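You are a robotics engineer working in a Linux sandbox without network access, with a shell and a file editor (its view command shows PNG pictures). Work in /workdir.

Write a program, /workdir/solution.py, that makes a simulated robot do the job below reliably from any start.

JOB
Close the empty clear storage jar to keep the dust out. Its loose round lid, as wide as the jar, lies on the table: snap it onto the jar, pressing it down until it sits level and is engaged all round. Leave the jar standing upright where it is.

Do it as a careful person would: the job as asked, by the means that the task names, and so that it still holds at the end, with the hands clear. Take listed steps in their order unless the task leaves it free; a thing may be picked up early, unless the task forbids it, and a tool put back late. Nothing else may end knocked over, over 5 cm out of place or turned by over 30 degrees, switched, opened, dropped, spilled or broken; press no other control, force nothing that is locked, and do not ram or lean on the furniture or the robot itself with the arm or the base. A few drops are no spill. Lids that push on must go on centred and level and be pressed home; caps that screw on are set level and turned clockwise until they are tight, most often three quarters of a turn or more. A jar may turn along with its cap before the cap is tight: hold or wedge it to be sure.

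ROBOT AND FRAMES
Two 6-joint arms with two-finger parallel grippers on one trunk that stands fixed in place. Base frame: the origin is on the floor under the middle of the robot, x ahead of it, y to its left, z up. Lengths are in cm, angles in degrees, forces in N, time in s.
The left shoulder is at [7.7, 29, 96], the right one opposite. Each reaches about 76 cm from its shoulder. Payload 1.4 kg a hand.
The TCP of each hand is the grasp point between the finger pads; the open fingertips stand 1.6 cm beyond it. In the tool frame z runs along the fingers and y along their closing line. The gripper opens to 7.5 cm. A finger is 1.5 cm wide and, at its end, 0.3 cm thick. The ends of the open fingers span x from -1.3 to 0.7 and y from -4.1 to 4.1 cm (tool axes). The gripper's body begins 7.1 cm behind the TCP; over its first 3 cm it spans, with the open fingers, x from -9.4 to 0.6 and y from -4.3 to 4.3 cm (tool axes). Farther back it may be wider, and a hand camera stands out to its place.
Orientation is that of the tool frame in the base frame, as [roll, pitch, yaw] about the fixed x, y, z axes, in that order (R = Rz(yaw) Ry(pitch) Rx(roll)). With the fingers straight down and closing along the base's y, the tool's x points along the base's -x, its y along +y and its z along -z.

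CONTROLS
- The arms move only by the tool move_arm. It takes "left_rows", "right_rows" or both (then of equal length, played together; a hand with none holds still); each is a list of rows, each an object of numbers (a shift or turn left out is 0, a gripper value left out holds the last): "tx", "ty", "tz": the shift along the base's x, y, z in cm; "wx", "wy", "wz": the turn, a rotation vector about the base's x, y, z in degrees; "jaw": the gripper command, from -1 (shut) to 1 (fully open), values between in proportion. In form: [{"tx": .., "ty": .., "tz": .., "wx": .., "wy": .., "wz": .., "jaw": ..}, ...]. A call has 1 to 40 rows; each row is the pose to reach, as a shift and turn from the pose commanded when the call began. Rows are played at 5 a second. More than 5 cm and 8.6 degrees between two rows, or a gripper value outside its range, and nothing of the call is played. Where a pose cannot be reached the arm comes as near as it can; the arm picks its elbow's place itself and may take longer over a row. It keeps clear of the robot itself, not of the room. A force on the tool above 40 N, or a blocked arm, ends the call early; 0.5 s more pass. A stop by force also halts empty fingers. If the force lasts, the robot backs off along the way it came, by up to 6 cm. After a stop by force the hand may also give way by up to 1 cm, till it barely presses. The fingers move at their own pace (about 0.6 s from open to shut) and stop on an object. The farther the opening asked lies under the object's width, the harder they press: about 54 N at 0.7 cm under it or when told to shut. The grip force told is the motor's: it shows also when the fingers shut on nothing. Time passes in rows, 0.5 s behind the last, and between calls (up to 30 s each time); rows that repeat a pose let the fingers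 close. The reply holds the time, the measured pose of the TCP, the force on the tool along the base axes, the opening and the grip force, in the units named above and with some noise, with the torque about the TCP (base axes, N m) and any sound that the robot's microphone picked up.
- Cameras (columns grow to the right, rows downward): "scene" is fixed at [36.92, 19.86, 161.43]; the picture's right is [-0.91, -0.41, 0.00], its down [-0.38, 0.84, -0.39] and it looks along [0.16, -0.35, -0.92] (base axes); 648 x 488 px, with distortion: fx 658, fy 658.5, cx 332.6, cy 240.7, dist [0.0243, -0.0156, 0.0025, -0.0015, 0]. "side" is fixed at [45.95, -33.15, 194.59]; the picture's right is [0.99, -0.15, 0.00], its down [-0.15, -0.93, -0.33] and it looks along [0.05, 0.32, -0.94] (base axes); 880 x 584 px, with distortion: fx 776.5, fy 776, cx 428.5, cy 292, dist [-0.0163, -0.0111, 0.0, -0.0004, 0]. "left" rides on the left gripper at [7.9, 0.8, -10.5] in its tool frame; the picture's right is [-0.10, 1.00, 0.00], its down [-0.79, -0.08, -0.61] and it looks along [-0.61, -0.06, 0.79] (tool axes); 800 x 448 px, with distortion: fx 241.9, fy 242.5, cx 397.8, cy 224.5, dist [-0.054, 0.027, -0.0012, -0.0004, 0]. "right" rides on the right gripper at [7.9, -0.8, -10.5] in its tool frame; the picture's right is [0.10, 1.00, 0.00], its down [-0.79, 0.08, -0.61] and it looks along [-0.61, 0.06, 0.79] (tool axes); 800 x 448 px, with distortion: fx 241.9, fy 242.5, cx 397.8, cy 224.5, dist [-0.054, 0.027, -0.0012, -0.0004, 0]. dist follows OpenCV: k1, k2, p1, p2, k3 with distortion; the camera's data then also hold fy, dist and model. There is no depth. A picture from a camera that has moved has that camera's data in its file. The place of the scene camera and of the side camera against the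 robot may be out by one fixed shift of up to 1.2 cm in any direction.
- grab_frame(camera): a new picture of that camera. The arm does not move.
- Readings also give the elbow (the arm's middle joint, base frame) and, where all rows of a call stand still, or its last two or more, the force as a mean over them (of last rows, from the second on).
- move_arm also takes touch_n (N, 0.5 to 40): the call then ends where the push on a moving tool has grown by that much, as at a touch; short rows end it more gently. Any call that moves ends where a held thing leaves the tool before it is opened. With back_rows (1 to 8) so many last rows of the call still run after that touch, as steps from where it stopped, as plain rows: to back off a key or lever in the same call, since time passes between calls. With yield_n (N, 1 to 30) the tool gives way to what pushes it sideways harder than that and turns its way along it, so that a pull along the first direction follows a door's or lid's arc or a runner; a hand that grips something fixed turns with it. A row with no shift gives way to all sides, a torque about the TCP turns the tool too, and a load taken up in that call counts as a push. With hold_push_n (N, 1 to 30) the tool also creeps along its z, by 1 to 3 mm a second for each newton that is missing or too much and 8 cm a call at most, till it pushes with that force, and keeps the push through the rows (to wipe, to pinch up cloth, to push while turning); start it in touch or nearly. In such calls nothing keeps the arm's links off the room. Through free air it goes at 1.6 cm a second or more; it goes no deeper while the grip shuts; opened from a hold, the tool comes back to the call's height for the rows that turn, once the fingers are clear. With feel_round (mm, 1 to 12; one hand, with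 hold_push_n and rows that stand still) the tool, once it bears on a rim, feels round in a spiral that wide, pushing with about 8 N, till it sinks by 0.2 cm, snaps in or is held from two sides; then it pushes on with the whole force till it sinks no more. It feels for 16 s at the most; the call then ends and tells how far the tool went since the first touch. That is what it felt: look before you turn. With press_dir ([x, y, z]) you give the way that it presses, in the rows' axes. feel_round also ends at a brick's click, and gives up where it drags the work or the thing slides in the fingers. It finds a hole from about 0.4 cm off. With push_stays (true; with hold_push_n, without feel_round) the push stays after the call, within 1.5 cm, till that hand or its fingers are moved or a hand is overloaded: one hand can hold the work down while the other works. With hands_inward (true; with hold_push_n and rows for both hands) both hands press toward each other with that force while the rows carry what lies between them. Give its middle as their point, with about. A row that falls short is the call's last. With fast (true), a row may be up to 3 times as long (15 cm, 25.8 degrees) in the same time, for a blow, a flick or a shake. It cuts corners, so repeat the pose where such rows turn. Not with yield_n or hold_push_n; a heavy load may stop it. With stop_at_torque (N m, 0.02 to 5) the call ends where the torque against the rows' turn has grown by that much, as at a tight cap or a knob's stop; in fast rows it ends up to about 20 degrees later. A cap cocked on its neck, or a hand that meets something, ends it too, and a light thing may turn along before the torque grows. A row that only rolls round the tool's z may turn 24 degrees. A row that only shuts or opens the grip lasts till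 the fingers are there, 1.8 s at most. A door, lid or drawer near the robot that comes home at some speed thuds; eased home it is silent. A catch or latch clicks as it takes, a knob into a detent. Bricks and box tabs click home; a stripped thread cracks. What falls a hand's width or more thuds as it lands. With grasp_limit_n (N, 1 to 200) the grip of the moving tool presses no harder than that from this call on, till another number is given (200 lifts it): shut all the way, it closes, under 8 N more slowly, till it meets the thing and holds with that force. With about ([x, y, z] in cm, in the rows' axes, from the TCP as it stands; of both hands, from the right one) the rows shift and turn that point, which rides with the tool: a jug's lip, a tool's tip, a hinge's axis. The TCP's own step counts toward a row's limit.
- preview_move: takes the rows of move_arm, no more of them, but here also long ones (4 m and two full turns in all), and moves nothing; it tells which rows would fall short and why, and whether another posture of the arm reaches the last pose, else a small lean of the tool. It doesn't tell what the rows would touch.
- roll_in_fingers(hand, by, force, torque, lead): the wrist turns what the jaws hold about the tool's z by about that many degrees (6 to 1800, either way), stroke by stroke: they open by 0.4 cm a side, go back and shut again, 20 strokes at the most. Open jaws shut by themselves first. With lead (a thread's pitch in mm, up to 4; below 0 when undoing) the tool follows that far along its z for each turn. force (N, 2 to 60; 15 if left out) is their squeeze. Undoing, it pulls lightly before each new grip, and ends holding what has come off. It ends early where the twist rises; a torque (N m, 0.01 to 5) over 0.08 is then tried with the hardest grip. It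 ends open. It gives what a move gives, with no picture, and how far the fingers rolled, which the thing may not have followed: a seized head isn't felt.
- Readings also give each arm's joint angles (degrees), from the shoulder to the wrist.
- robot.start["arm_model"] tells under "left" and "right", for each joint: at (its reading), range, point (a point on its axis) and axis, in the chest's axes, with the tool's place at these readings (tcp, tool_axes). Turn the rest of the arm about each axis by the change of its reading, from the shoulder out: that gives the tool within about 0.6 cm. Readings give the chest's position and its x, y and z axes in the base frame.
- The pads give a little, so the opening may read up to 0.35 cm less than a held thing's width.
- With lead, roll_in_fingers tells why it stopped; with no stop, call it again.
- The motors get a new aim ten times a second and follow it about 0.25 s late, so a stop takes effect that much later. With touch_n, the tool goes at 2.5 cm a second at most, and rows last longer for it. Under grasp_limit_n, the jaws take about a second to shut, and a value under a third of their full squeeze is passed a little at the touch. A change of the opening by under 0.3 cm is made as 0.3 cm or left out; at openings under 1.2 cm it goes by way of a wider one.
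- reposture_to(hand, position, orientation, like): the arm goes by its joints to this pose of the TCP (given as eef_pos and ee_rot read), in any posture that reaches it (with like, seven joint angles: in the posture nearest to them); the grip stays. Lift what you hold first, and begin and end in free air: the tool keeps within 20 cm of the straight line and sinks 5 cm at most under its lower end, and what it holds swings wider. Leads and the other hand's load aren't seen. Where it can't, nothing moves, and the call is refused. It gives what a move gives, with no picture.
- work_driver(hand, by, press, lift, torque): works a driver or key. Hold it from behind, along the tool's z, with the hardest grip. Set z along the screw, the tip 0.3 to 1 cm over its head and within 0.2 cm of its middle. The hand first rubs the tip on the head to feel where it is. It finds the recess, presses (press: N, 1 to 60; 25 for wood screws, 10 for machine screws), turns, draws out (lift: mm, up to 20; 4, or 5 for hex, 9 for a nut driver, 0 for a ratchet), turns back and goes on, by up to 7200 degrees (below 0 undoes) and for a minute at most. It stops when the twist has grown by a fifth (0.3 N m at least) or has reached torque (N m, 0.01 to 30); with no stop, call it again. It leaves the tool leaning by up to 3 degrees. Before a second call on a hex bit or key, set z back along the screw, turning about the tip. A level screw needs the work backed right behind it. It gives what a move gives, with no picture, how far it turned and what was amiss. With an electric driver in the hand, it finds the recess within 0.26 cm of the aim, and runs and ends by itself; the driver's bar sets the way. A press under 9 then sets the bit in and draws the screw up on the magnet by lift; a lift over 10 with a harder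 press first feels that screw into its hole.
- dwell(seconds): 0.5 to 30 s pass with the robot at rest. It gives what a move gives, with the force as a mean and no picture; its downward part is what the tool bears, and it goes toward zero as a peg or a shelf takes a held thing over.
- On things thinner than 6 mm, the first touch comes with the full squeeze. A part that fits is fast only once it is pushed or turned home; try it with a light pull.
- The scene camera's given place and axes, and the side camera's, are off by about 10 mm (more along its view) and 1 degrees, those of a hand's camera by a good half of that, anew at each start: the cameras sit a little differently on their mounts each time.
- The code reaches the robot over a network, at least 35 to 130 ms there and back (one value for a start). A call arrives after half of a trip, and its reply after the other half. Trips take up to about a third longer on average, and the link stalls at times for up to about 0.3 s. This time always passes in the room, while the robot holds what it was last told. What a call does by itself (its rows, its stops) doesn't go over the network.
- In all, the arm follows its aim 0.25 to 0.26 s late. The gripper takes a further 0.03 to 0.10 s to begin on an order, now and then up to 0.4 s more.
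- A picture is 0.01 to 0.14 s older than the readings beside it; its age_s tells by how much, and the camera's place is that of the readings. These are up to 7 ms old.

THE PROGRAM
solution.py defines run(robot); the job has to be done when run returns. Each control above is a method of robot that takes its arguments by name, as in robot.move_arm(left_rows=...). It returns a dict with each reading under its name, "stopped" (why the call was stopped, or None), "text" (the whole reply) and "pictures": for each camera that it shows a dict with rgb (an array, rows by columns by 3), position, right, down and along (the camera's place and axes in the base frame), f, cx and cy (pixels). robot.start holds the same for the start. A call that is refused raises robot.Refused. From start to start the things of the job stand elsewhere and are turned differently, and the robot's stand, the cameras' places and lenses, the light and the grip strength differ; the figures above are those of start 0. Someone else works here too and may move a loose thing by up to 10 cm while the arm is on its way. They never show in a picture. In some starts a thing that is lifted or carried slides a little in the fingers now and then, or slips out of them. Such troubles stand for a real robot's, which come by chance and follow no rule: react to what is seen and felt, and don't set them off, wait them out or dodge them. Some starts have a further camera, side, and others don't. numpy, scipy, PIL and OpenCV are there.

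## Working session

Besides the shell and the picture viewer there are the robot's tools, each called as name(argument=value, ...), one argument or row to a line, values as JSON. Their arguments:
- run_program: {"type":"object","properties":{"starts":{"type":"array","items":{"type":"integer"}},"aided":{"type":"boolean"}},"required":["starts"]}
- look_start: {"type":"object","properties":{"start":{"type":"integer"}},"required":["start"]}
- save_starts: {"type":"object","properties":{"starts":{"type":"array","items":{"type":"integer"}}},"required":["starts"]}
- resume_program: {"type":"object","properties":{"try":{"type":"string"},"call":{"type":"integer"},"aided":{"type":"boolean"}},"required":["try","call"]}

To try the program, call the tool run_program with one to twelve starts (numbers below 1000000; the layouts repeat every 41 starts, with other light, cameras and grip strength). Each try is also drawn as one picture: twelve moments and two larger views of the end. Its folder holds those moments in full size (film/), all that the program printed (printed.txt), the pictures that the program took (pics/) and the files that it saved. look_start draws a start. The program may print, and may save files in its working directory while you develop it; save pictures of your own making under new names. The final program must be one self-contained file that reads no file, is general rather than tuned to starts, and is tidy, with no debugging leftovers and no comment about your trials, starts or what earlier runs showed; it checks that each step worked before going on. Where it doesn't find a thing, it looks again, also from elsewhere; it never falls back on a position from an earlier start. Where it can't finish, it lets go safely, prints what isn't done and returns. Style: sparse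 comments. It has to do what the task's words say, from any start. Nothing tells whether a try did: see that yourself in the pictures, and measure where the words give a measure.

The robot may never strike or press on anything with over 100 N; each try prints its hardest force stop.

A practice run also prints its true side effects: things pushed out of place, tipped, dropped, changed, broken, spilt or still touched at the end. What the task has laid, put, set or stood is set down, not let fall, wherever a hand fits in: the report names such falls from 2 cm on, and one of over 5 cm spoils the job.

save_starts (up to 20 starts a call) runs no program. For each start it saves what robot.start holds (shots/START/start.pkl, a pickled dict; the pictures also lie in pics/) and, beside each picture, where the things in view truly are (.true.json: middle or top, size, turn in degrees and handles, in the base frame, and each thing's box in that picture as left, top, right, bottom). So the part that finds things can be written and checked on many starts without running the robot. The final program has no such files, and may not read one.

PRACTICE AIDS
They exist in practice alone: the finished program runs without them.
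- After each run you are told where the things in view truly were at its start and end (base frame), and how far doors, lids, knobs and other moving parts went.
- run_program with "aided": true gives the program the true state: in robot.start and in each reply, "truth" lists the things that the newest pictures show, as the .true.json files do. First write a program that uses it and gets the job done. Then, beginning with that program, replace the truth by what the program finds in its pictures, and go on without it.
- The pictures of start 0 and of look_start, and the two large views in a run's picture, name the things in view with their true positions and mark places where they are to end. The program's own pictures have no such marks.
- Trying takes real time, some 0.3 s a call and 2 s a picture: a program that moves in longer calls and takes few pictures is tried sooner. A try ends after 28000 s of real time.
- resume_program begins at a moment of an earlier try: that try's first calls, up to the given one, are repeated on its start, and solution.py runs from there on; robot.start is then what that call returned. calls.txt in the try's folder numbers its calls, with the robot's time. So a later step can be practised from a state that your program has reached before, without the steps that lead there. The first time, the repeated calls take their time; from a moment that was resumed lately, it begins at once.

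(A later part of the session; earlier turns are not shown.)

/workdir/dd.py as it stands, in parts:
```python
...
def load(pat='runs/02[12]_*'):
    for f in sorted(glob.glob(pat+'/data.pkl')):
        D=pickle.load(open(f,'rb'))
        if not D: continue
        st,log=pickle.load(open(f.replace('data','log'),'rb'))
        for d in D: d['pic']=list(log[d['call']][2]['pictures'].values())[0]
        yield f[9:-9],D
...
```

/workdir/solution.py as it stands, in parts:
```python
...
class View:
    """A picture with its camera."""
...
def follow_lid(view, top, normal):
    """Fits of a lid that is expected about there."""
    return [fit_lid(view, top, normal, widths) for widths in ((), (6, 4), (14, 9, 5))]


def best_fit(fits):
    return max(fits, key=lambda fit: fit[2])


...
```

run_program(
  starts=[7043,7044,7045,7046,7047,7048,7049,7050],
)

```text
start 7043: the program ran to its end; ended at 115 s after 54 calls; force stops 0; side effects: none; picture: runs/043_start7043/film.png
truly, at the start (base frame, cm): glass storage jar middle [67.8, 24.6, 79.7], turned 172.0 degrees; lid middle [59.0, -5.0, 74.9], turned -90.0 degrees
truly, at the end (base frame, cm): glass storage jar middle [67.7, 24.6, 79.7], turned 172.0 degrees; lid middle [67.7, 24.6, 85.8], turned -62.0 degrees
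truly, parts that move: volume shaft turns from 0 (shut) to 300 (open) degrees: 0 at the start, 0 to 0 on the way, 0 at the end
The lid is snapped on and sits level.

start 7044: the program ran to its end; ended at 177 s after 78 calls; force stops 0; side effects: none; picture: runs/043_start7044/film.png
truly, at the start (base frame, cm): glass storage jar middle [75.1, 6.1, 79.7], turned 22.0 degrees; lid middle [64.0, -10.0, 74.9], turned -90.0 degrees
truly, at the end (base frame, cm): glass storage jar middle [75.1, 6.1, 79.7], turned 21.0 degrees
truly, parts that move: meter range dial turns from 0 (shut) to 180 (open) degrees: 0 at the start, 0 to 0 on the way, 0 at the end
The lid is snapped on and sits level.

start 7045: the program ran to its end; ended at 161 s after 68 calls; force stops 0; side effects: none; picture: runs/043_start7045/film.png
truly, at the start (base frame, cm): glass storage jar middle [62.3, 24.1, 79.7], turned -15.0 degrees; lid middle [64.0, -10.0, 74.9], turned -90.0 degrees
truly, at the end (base frame, cm): glass storage jar middle [62.3, 24.1, 79.7], turned -15.0 degrees; lid middle [62.3, 24.1, 85.7], turned -57.0 degrees
truly, parts that move: volume shaft turns from 0 (shut) to 300 (open) degrees: 0 at the start, 0 to 0 on the way, 0 at the end
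The lid is snapped on and sits level.

start 7046: the program ran to its end; ended at 170 s after 73 calls; force stops 0; side effects: none; picture: runs/043_start7046/film.png
truly, at the start (base frame, cm): glass storage jar middle [59.7, 18.9, 79.7], turned -20.0 degrees
truly, at the end (base frame, cm): glass storage jar middle [59.7, 18.9, 79.7], turned -20.0 degrees; lid middle [59.7, 18.9, 85.7], turned -67.0 degrees
truly, parts that move: temperature dial turns from 0 (shut) to 270 (open) degrees: 0 at the start, 0 to 0 on the way, 0 at the end
The lid is snapped on and sits level.

start 7047: the program ran to its end; ended at 129 s after 49 calls; force stops 0; side effects: none; picture: runs/043_start7047/film.png
truly, at the start (base frame, cm): glass storage jar middle [73.0, 22.1, 79.7], turned -84.0 degrees; lid middle [64.0, -5.0, 74.9], turned -90.0 degrees
truly, at the end (base frame, cm): glass storage jar middle [73.0, 22.1, 79.7], turned -84.0 degrees; lid middle [73.0, 22.1, 85.8], turned -65.0 degrees
truly, parts that move: temperature dial turns from 0 (shut) to 270 (open) degrees: 0 at the start, 0 to 0 on the way, 0 at the end; volume shaft turns from 0 (shut) to 300 (open) degrees: 0 at the start, 0 to 0 on the way, 0 at the end
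The lid is snapped on and sits level.

start 7048: the program ran to its end; ended at 163 s after 71 calls; force stops 0; side effects: none; picture: runs/043_start7048/film.png
truly, at the start (base frame, cm): glass storage jar middle [59.8, 18.9, 79.7], turned -24.0 degrees; lid middle [64.0, -10.0, 74.9], turned -90.0 degrees
truly, at the end (base frame, cm): glass storage jar middle [59.8, 18.9, 79.7], turned -24.0 degrees; lid middle [59.8, 18.9, 85.7], turned -58.0 degrees
truly, parts that move: temperature dial turns from 0 (shut) to 270 (open) degrees: 0 at the start, 0 to 0 on the way, 0 at the end; volume shaft turns from 0 (shut) to 300 (open) degrees: 0 at the start, 0 to 0 on the way, 0 at the end
The lid is snapped on and sits level.

start 7049: the program ran to its end; ended at 164 s after 68 calls; force stops 0; side effects: none; picture: runs/043_start7049/film.png
truly, at the start (base frame, cm): glass storage jar middle [76.6, 12.4, 79.7], turned -177.0 degrees; lid middle [69.0, -10.0, 74.9], turned -90.0 degrees
truly, at the end (base frame, cm): glass storage jar middle [76.7, 12.4, 79.7], turned -177.0 degrees
truly, parts that move: temperature dial turns from 0 (shut) to 270 (open) degrees: 0 at the start, 0 to 0 on the way, 0 at the end; volume shaft turns from 0 (shut) to 300 (open) degrees: 0 at the start, 0 to 0 on the way, 0 at the end; meter range dial turns from 0 (shut) to 180 (open) degrees: 0 at the start, 0 to 0 on the way, 0 at the end
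The lid is snapped on and sits level.

start 7050: the program ran to its end; ended at 178 s after 72 calls; force stops 0; side effects: none; picture: runs/043_start7050/film.png
truly, at the start (base frame, cm): glass storage jar middle [68.6, 3.6, 79.7], turned 21.0 degrees; lid middle [64.0, -10.0, 74.9], turned -90.0 degrees
truly, at the end (base frame, cm): glass storage jar middle [68.6, 3.6, 79.7], turned 21.0 degrees
truly, parts that move: meter range dial turns from 0 (shut) to 180 (open) degrees: 0 at the start, 0 to 0 on the way, 0 at the end; temperature dial turns from 0 (shut) to 270 (open) degrees: 0 at the start, 0 to 0 on the way, 0 at the end
The lid is snapped on and sits level.
```

```bash
cd /workdir; cat > e40.py <<'E'
import glob,cv2,numpy as np
ims=[]
for s in (7022,7025,7026,7027,7028,7034,7035,7037,7042,7044,7049,7050):
    d=glob.glob(f'runs/04*_start{s}')[0]
    f=sorted(p for p in glob.glob(d+'/pics/*.png') if 'left' in p or 'right' in p)[-1]
    im=cv2.imread(f)[0:260,280:520][::-1,::-1];im=cv2.resize(im,None,fx=1.5,fy=1.5,interpolation=cv2.INTER_CUBIC)
    cv2.putText(im,str(s),(5,22),0,0.8,(0,255,255),2);ims.append(im)
cv2.imwrite('m.png',np.vstack([np.hstack(ims[i:i+4]) for i in range(0,12,4)]))
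E
python3 e40.py; ls runs/043_start7050 runs/043_start7050/pics | tr '\n' ' ' | cut -c1-900; echo; cat runs/043_start7050/pics/$(ls runs/043_start7050/pics | grep json | tail -1) | tr -d ' \n' | cut -c1-600
```

```text
runs/043_start7050: calls.txt film film.png pics printed.txt solution.py  runs/043_start7050/pics: 000_left.json 000_left.png 000_right.json 000_right.png 000_scene.json 000_scene.png 000_side.json 000_side.png 001_side.json 001_side.png 002_scene.json 002_scene.png 008_right.json 008_right.png 011_right.json 011_right.png 014_right.json 014_right.png 016_right.json 016_right.png 020_right.json 020_right.png 026_right.json 026_right.png 028_right.json 028_right.png 035_right.json 035_right.png 041_left.json 041_left.png 044_left.json 044_left.png 046_left.json 046_left.png 050_left.json 050_left.png 056_left.json 056_left.png 061_left.json 061_left.png 064_left.json 064_left.png 067_left.json 067_left.png 072_left.json 072_left.png 077_left.json 077_left.png 082_left.json 082_left.png 091_left.json 091_left.png 

{"position":[52.97,10.17,92.02],"right":[0.3637,0.9315,-0.0023],"down":[0.1392,-0.0519,0.9889],"along":[0.921,-0.3601,-0.1485],"f":241.9,"cx":397.8,"cy":224.5,"fy":242.5,"dist":[-0.054,0.027,-0.0012,-0.0004,0],"model":"radial","age_s":0.052}
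```

View /workdir/m.png

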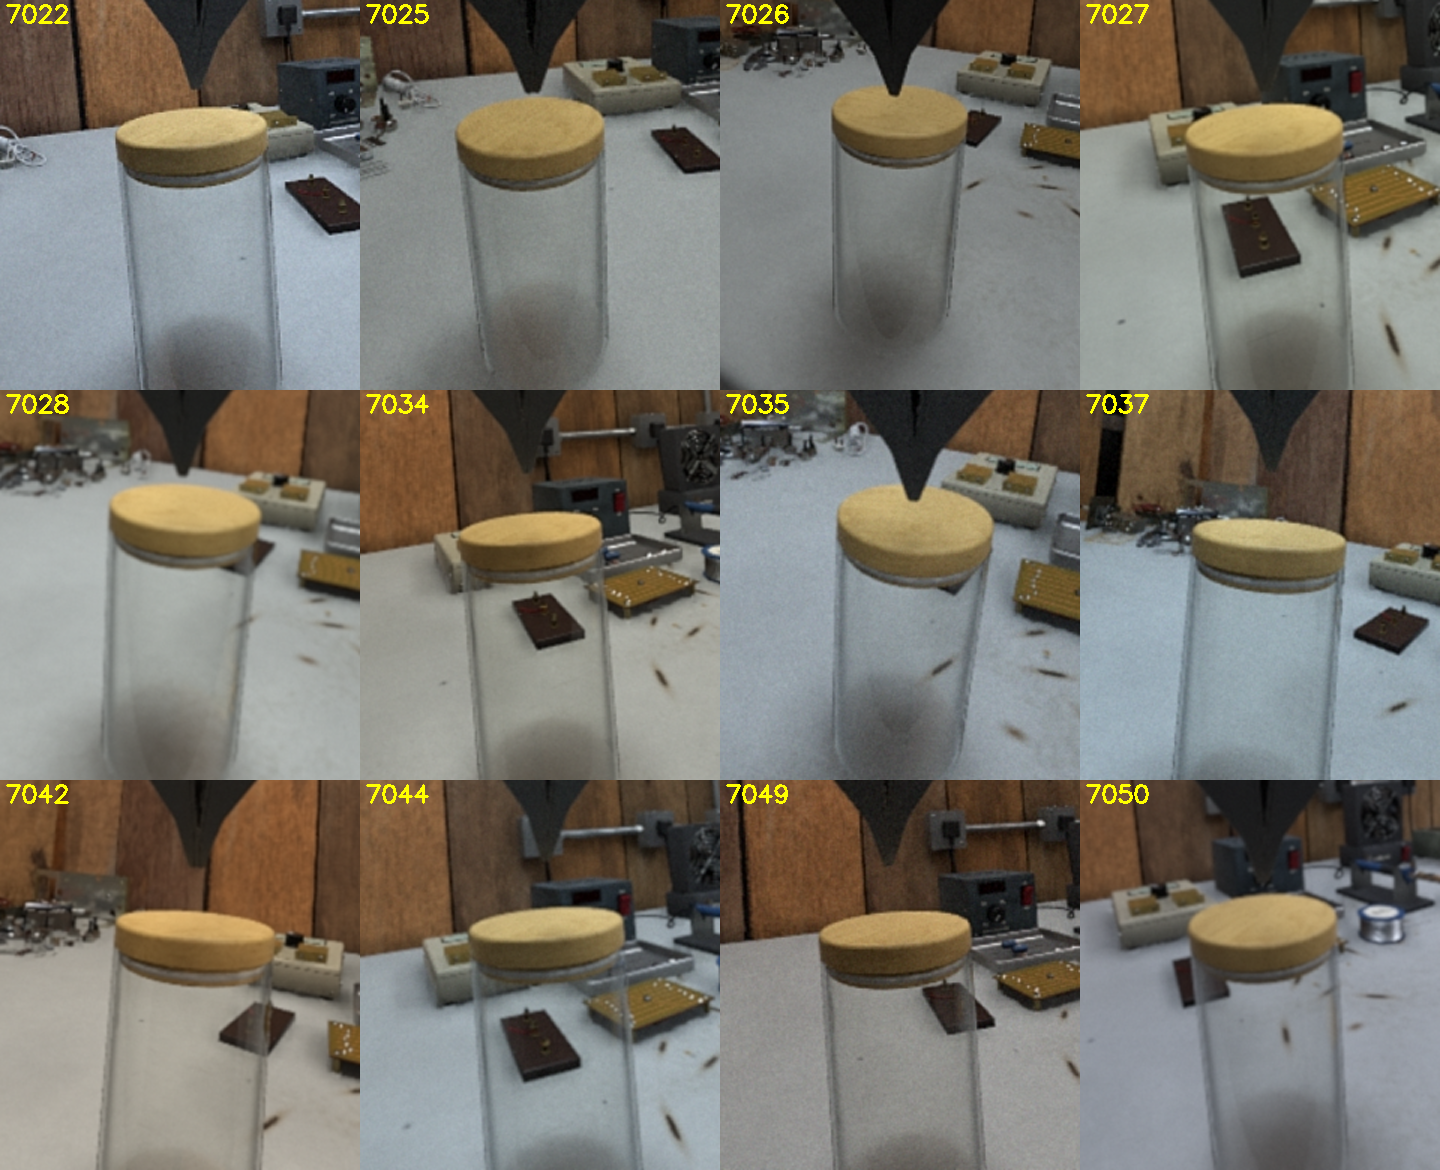

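```bash
cd /workdir; cat > e41.py <<'E'
import glob,json,cv2,numpy as np,solution as S
from multiprocessing import Pool
def one(d):
    chains=[];last=None
    for f in sorted(p for p in glob.glob(d+'/pics/*.png') if 'left' in p or 'right' in p)[2:]:
        p=json.load(open(f[:-3]+'json'));p['rgb']=cv2.imread(f)[...,::-1];v=S.View(p);s=1 if 'left' in f else -1
        v.pos=np.array([7.9,.8*s,-10.5]);v.axes=S.Rot.from_matrix(np.c_[[-.1*s,1,0],[-.79,-.08*s,-.61],[-.61,-.06*s,.79]]).as_matrix()
        fits=[]
        for L in np.radians([37,47]):
            n=np.array([-np.sin(L),0,-np.cos(L)]);fits+=S.follow_lid(v,S.TIP+1.15*n-0.35*np.array([-np.cos(L),0,np.sin(L)]),n)
        if last: fits+=S.follow_lid(v,*last)
        t,n,sh=S.best_fit(fits)
        if sh>0.6 and np.linalg.norm(t-[0,0,.6])<1.6:
            if not last: chains.append([])
            chains[-1].append(t);last=t,n
        else: last=None
    return d.split('start')[1],max([np.linalg.norm(np.array(c[1:])-c[1],axis=1).max() for c in chains if len(c)>2] or [-1])
with Pool(2) as P: R=P.map(one,sorted(glob.glob('runs/04[0-3]_*')))
print(' '.join(f'{a}:{b:.1f}' for a,b in R))
E
python3 e41.py; for d in runs/04[0-3]_*; do cmp -s $d/solution.py solution.py || echo differs $d; done; cat runs/04[0-3]_*/printed.txt | sort | uniq -c
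```

```text
40:0.2 7011:0.1 7012:0.1 7013:0.6 7014:0.3 7015:1.5 7016:-1.0 7017:0.1 7018:0.1 7019:0.2 7020:0.4 7021:0.2 7022:0.0 7023:0.3 7024:0.2 7025:0.1 7026:0.2 7027:-1.0 7028:0.2 7029:0.3 7030:0.4 7031:0.2 7032:0.1 7033:0.1 7034:0.2 7035:-1.0 7036:0.2 7037:0.1 7038:0.1 7039:0.1 7040:0.1 7041:0.3 7042:0.1 7043:0.0 7044:0.1 7045:0.0 7046:0.3 7047:-1.0 7048:1.2 7049:0.4 7050:0.1
     41 The lid is snapped on and sits level.
```

```bash
cd /workdir; cat > e42.py <<'E'
import glob,cv2,numpy as np
rows=[]
for s in (7013,7015,7048):
    d=glob.glob(f'runs/04*_start{s}')[0]
    F=sorted(p for p in glob.glob(d+'/pics/*.png') if 'left' in p or 'right' in p)[2:]
    F=F[-10:-2] if s==7013 else F[4:8]+F[-12:-2]
    ims=[]
    for f in F[:14]:
        im=cv2.imread(f)[130:290,300:500][::-1,::-1].copy();cv2.putText(im,f'{s} {f.split("/")[-1][:5]}',(3,14),0,0.5,(0,255,255),1);ims.append(im)
    while len(ims)%7: ims.append(0*ims[0])
    rows+=[np.hstack(ims[i:i+7]) for i in range(0,len(ims),7)]
cv2.imwrite('m.png',np.vstack(rows))
E
python3 e42.py
```

```text
(no output)
```

View /workdir/m.png

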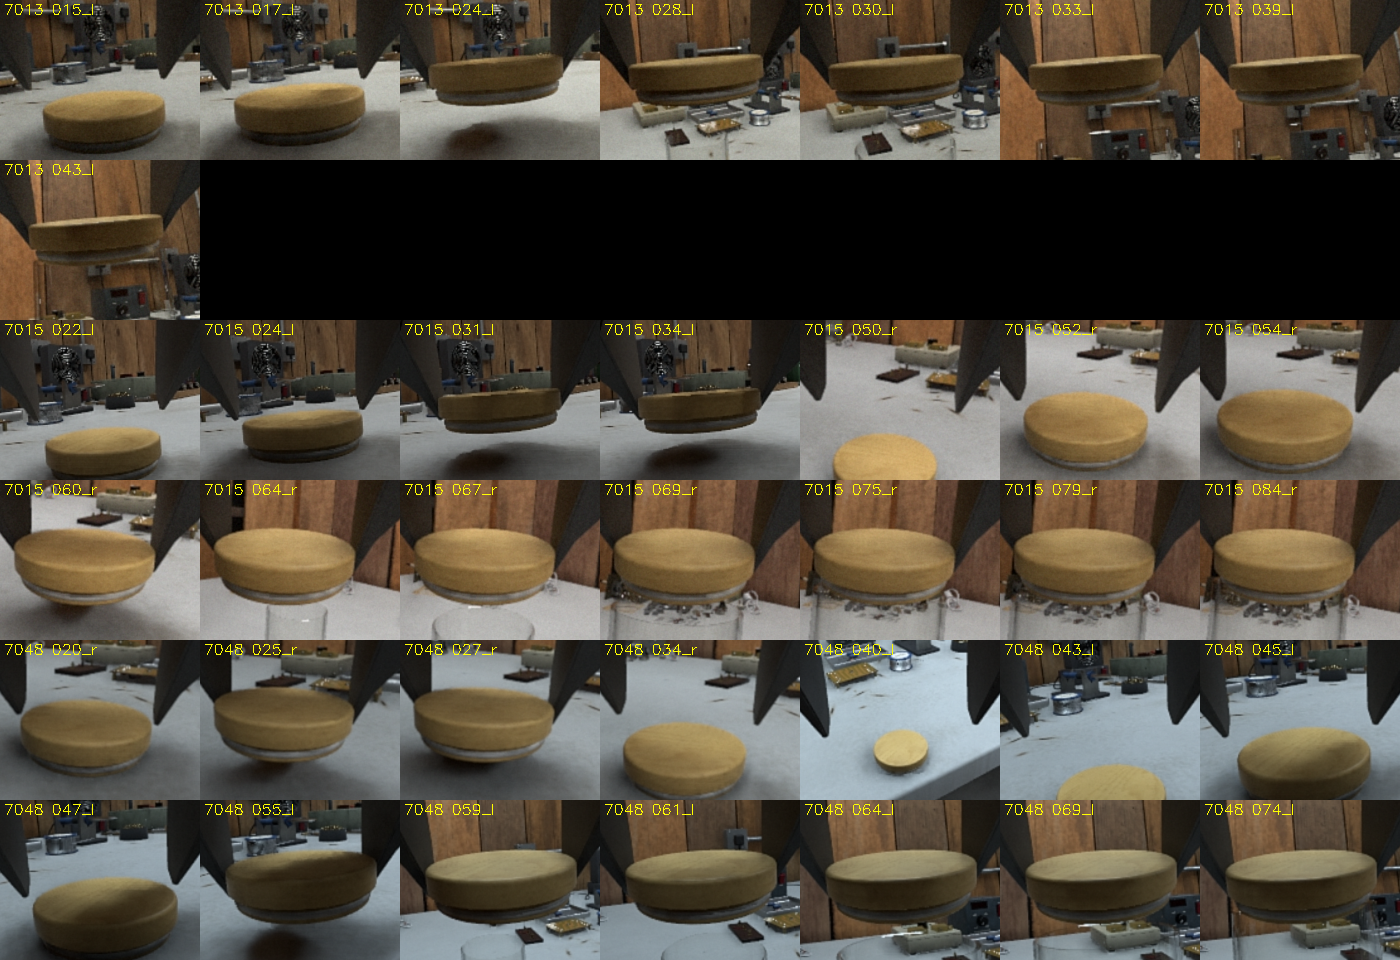

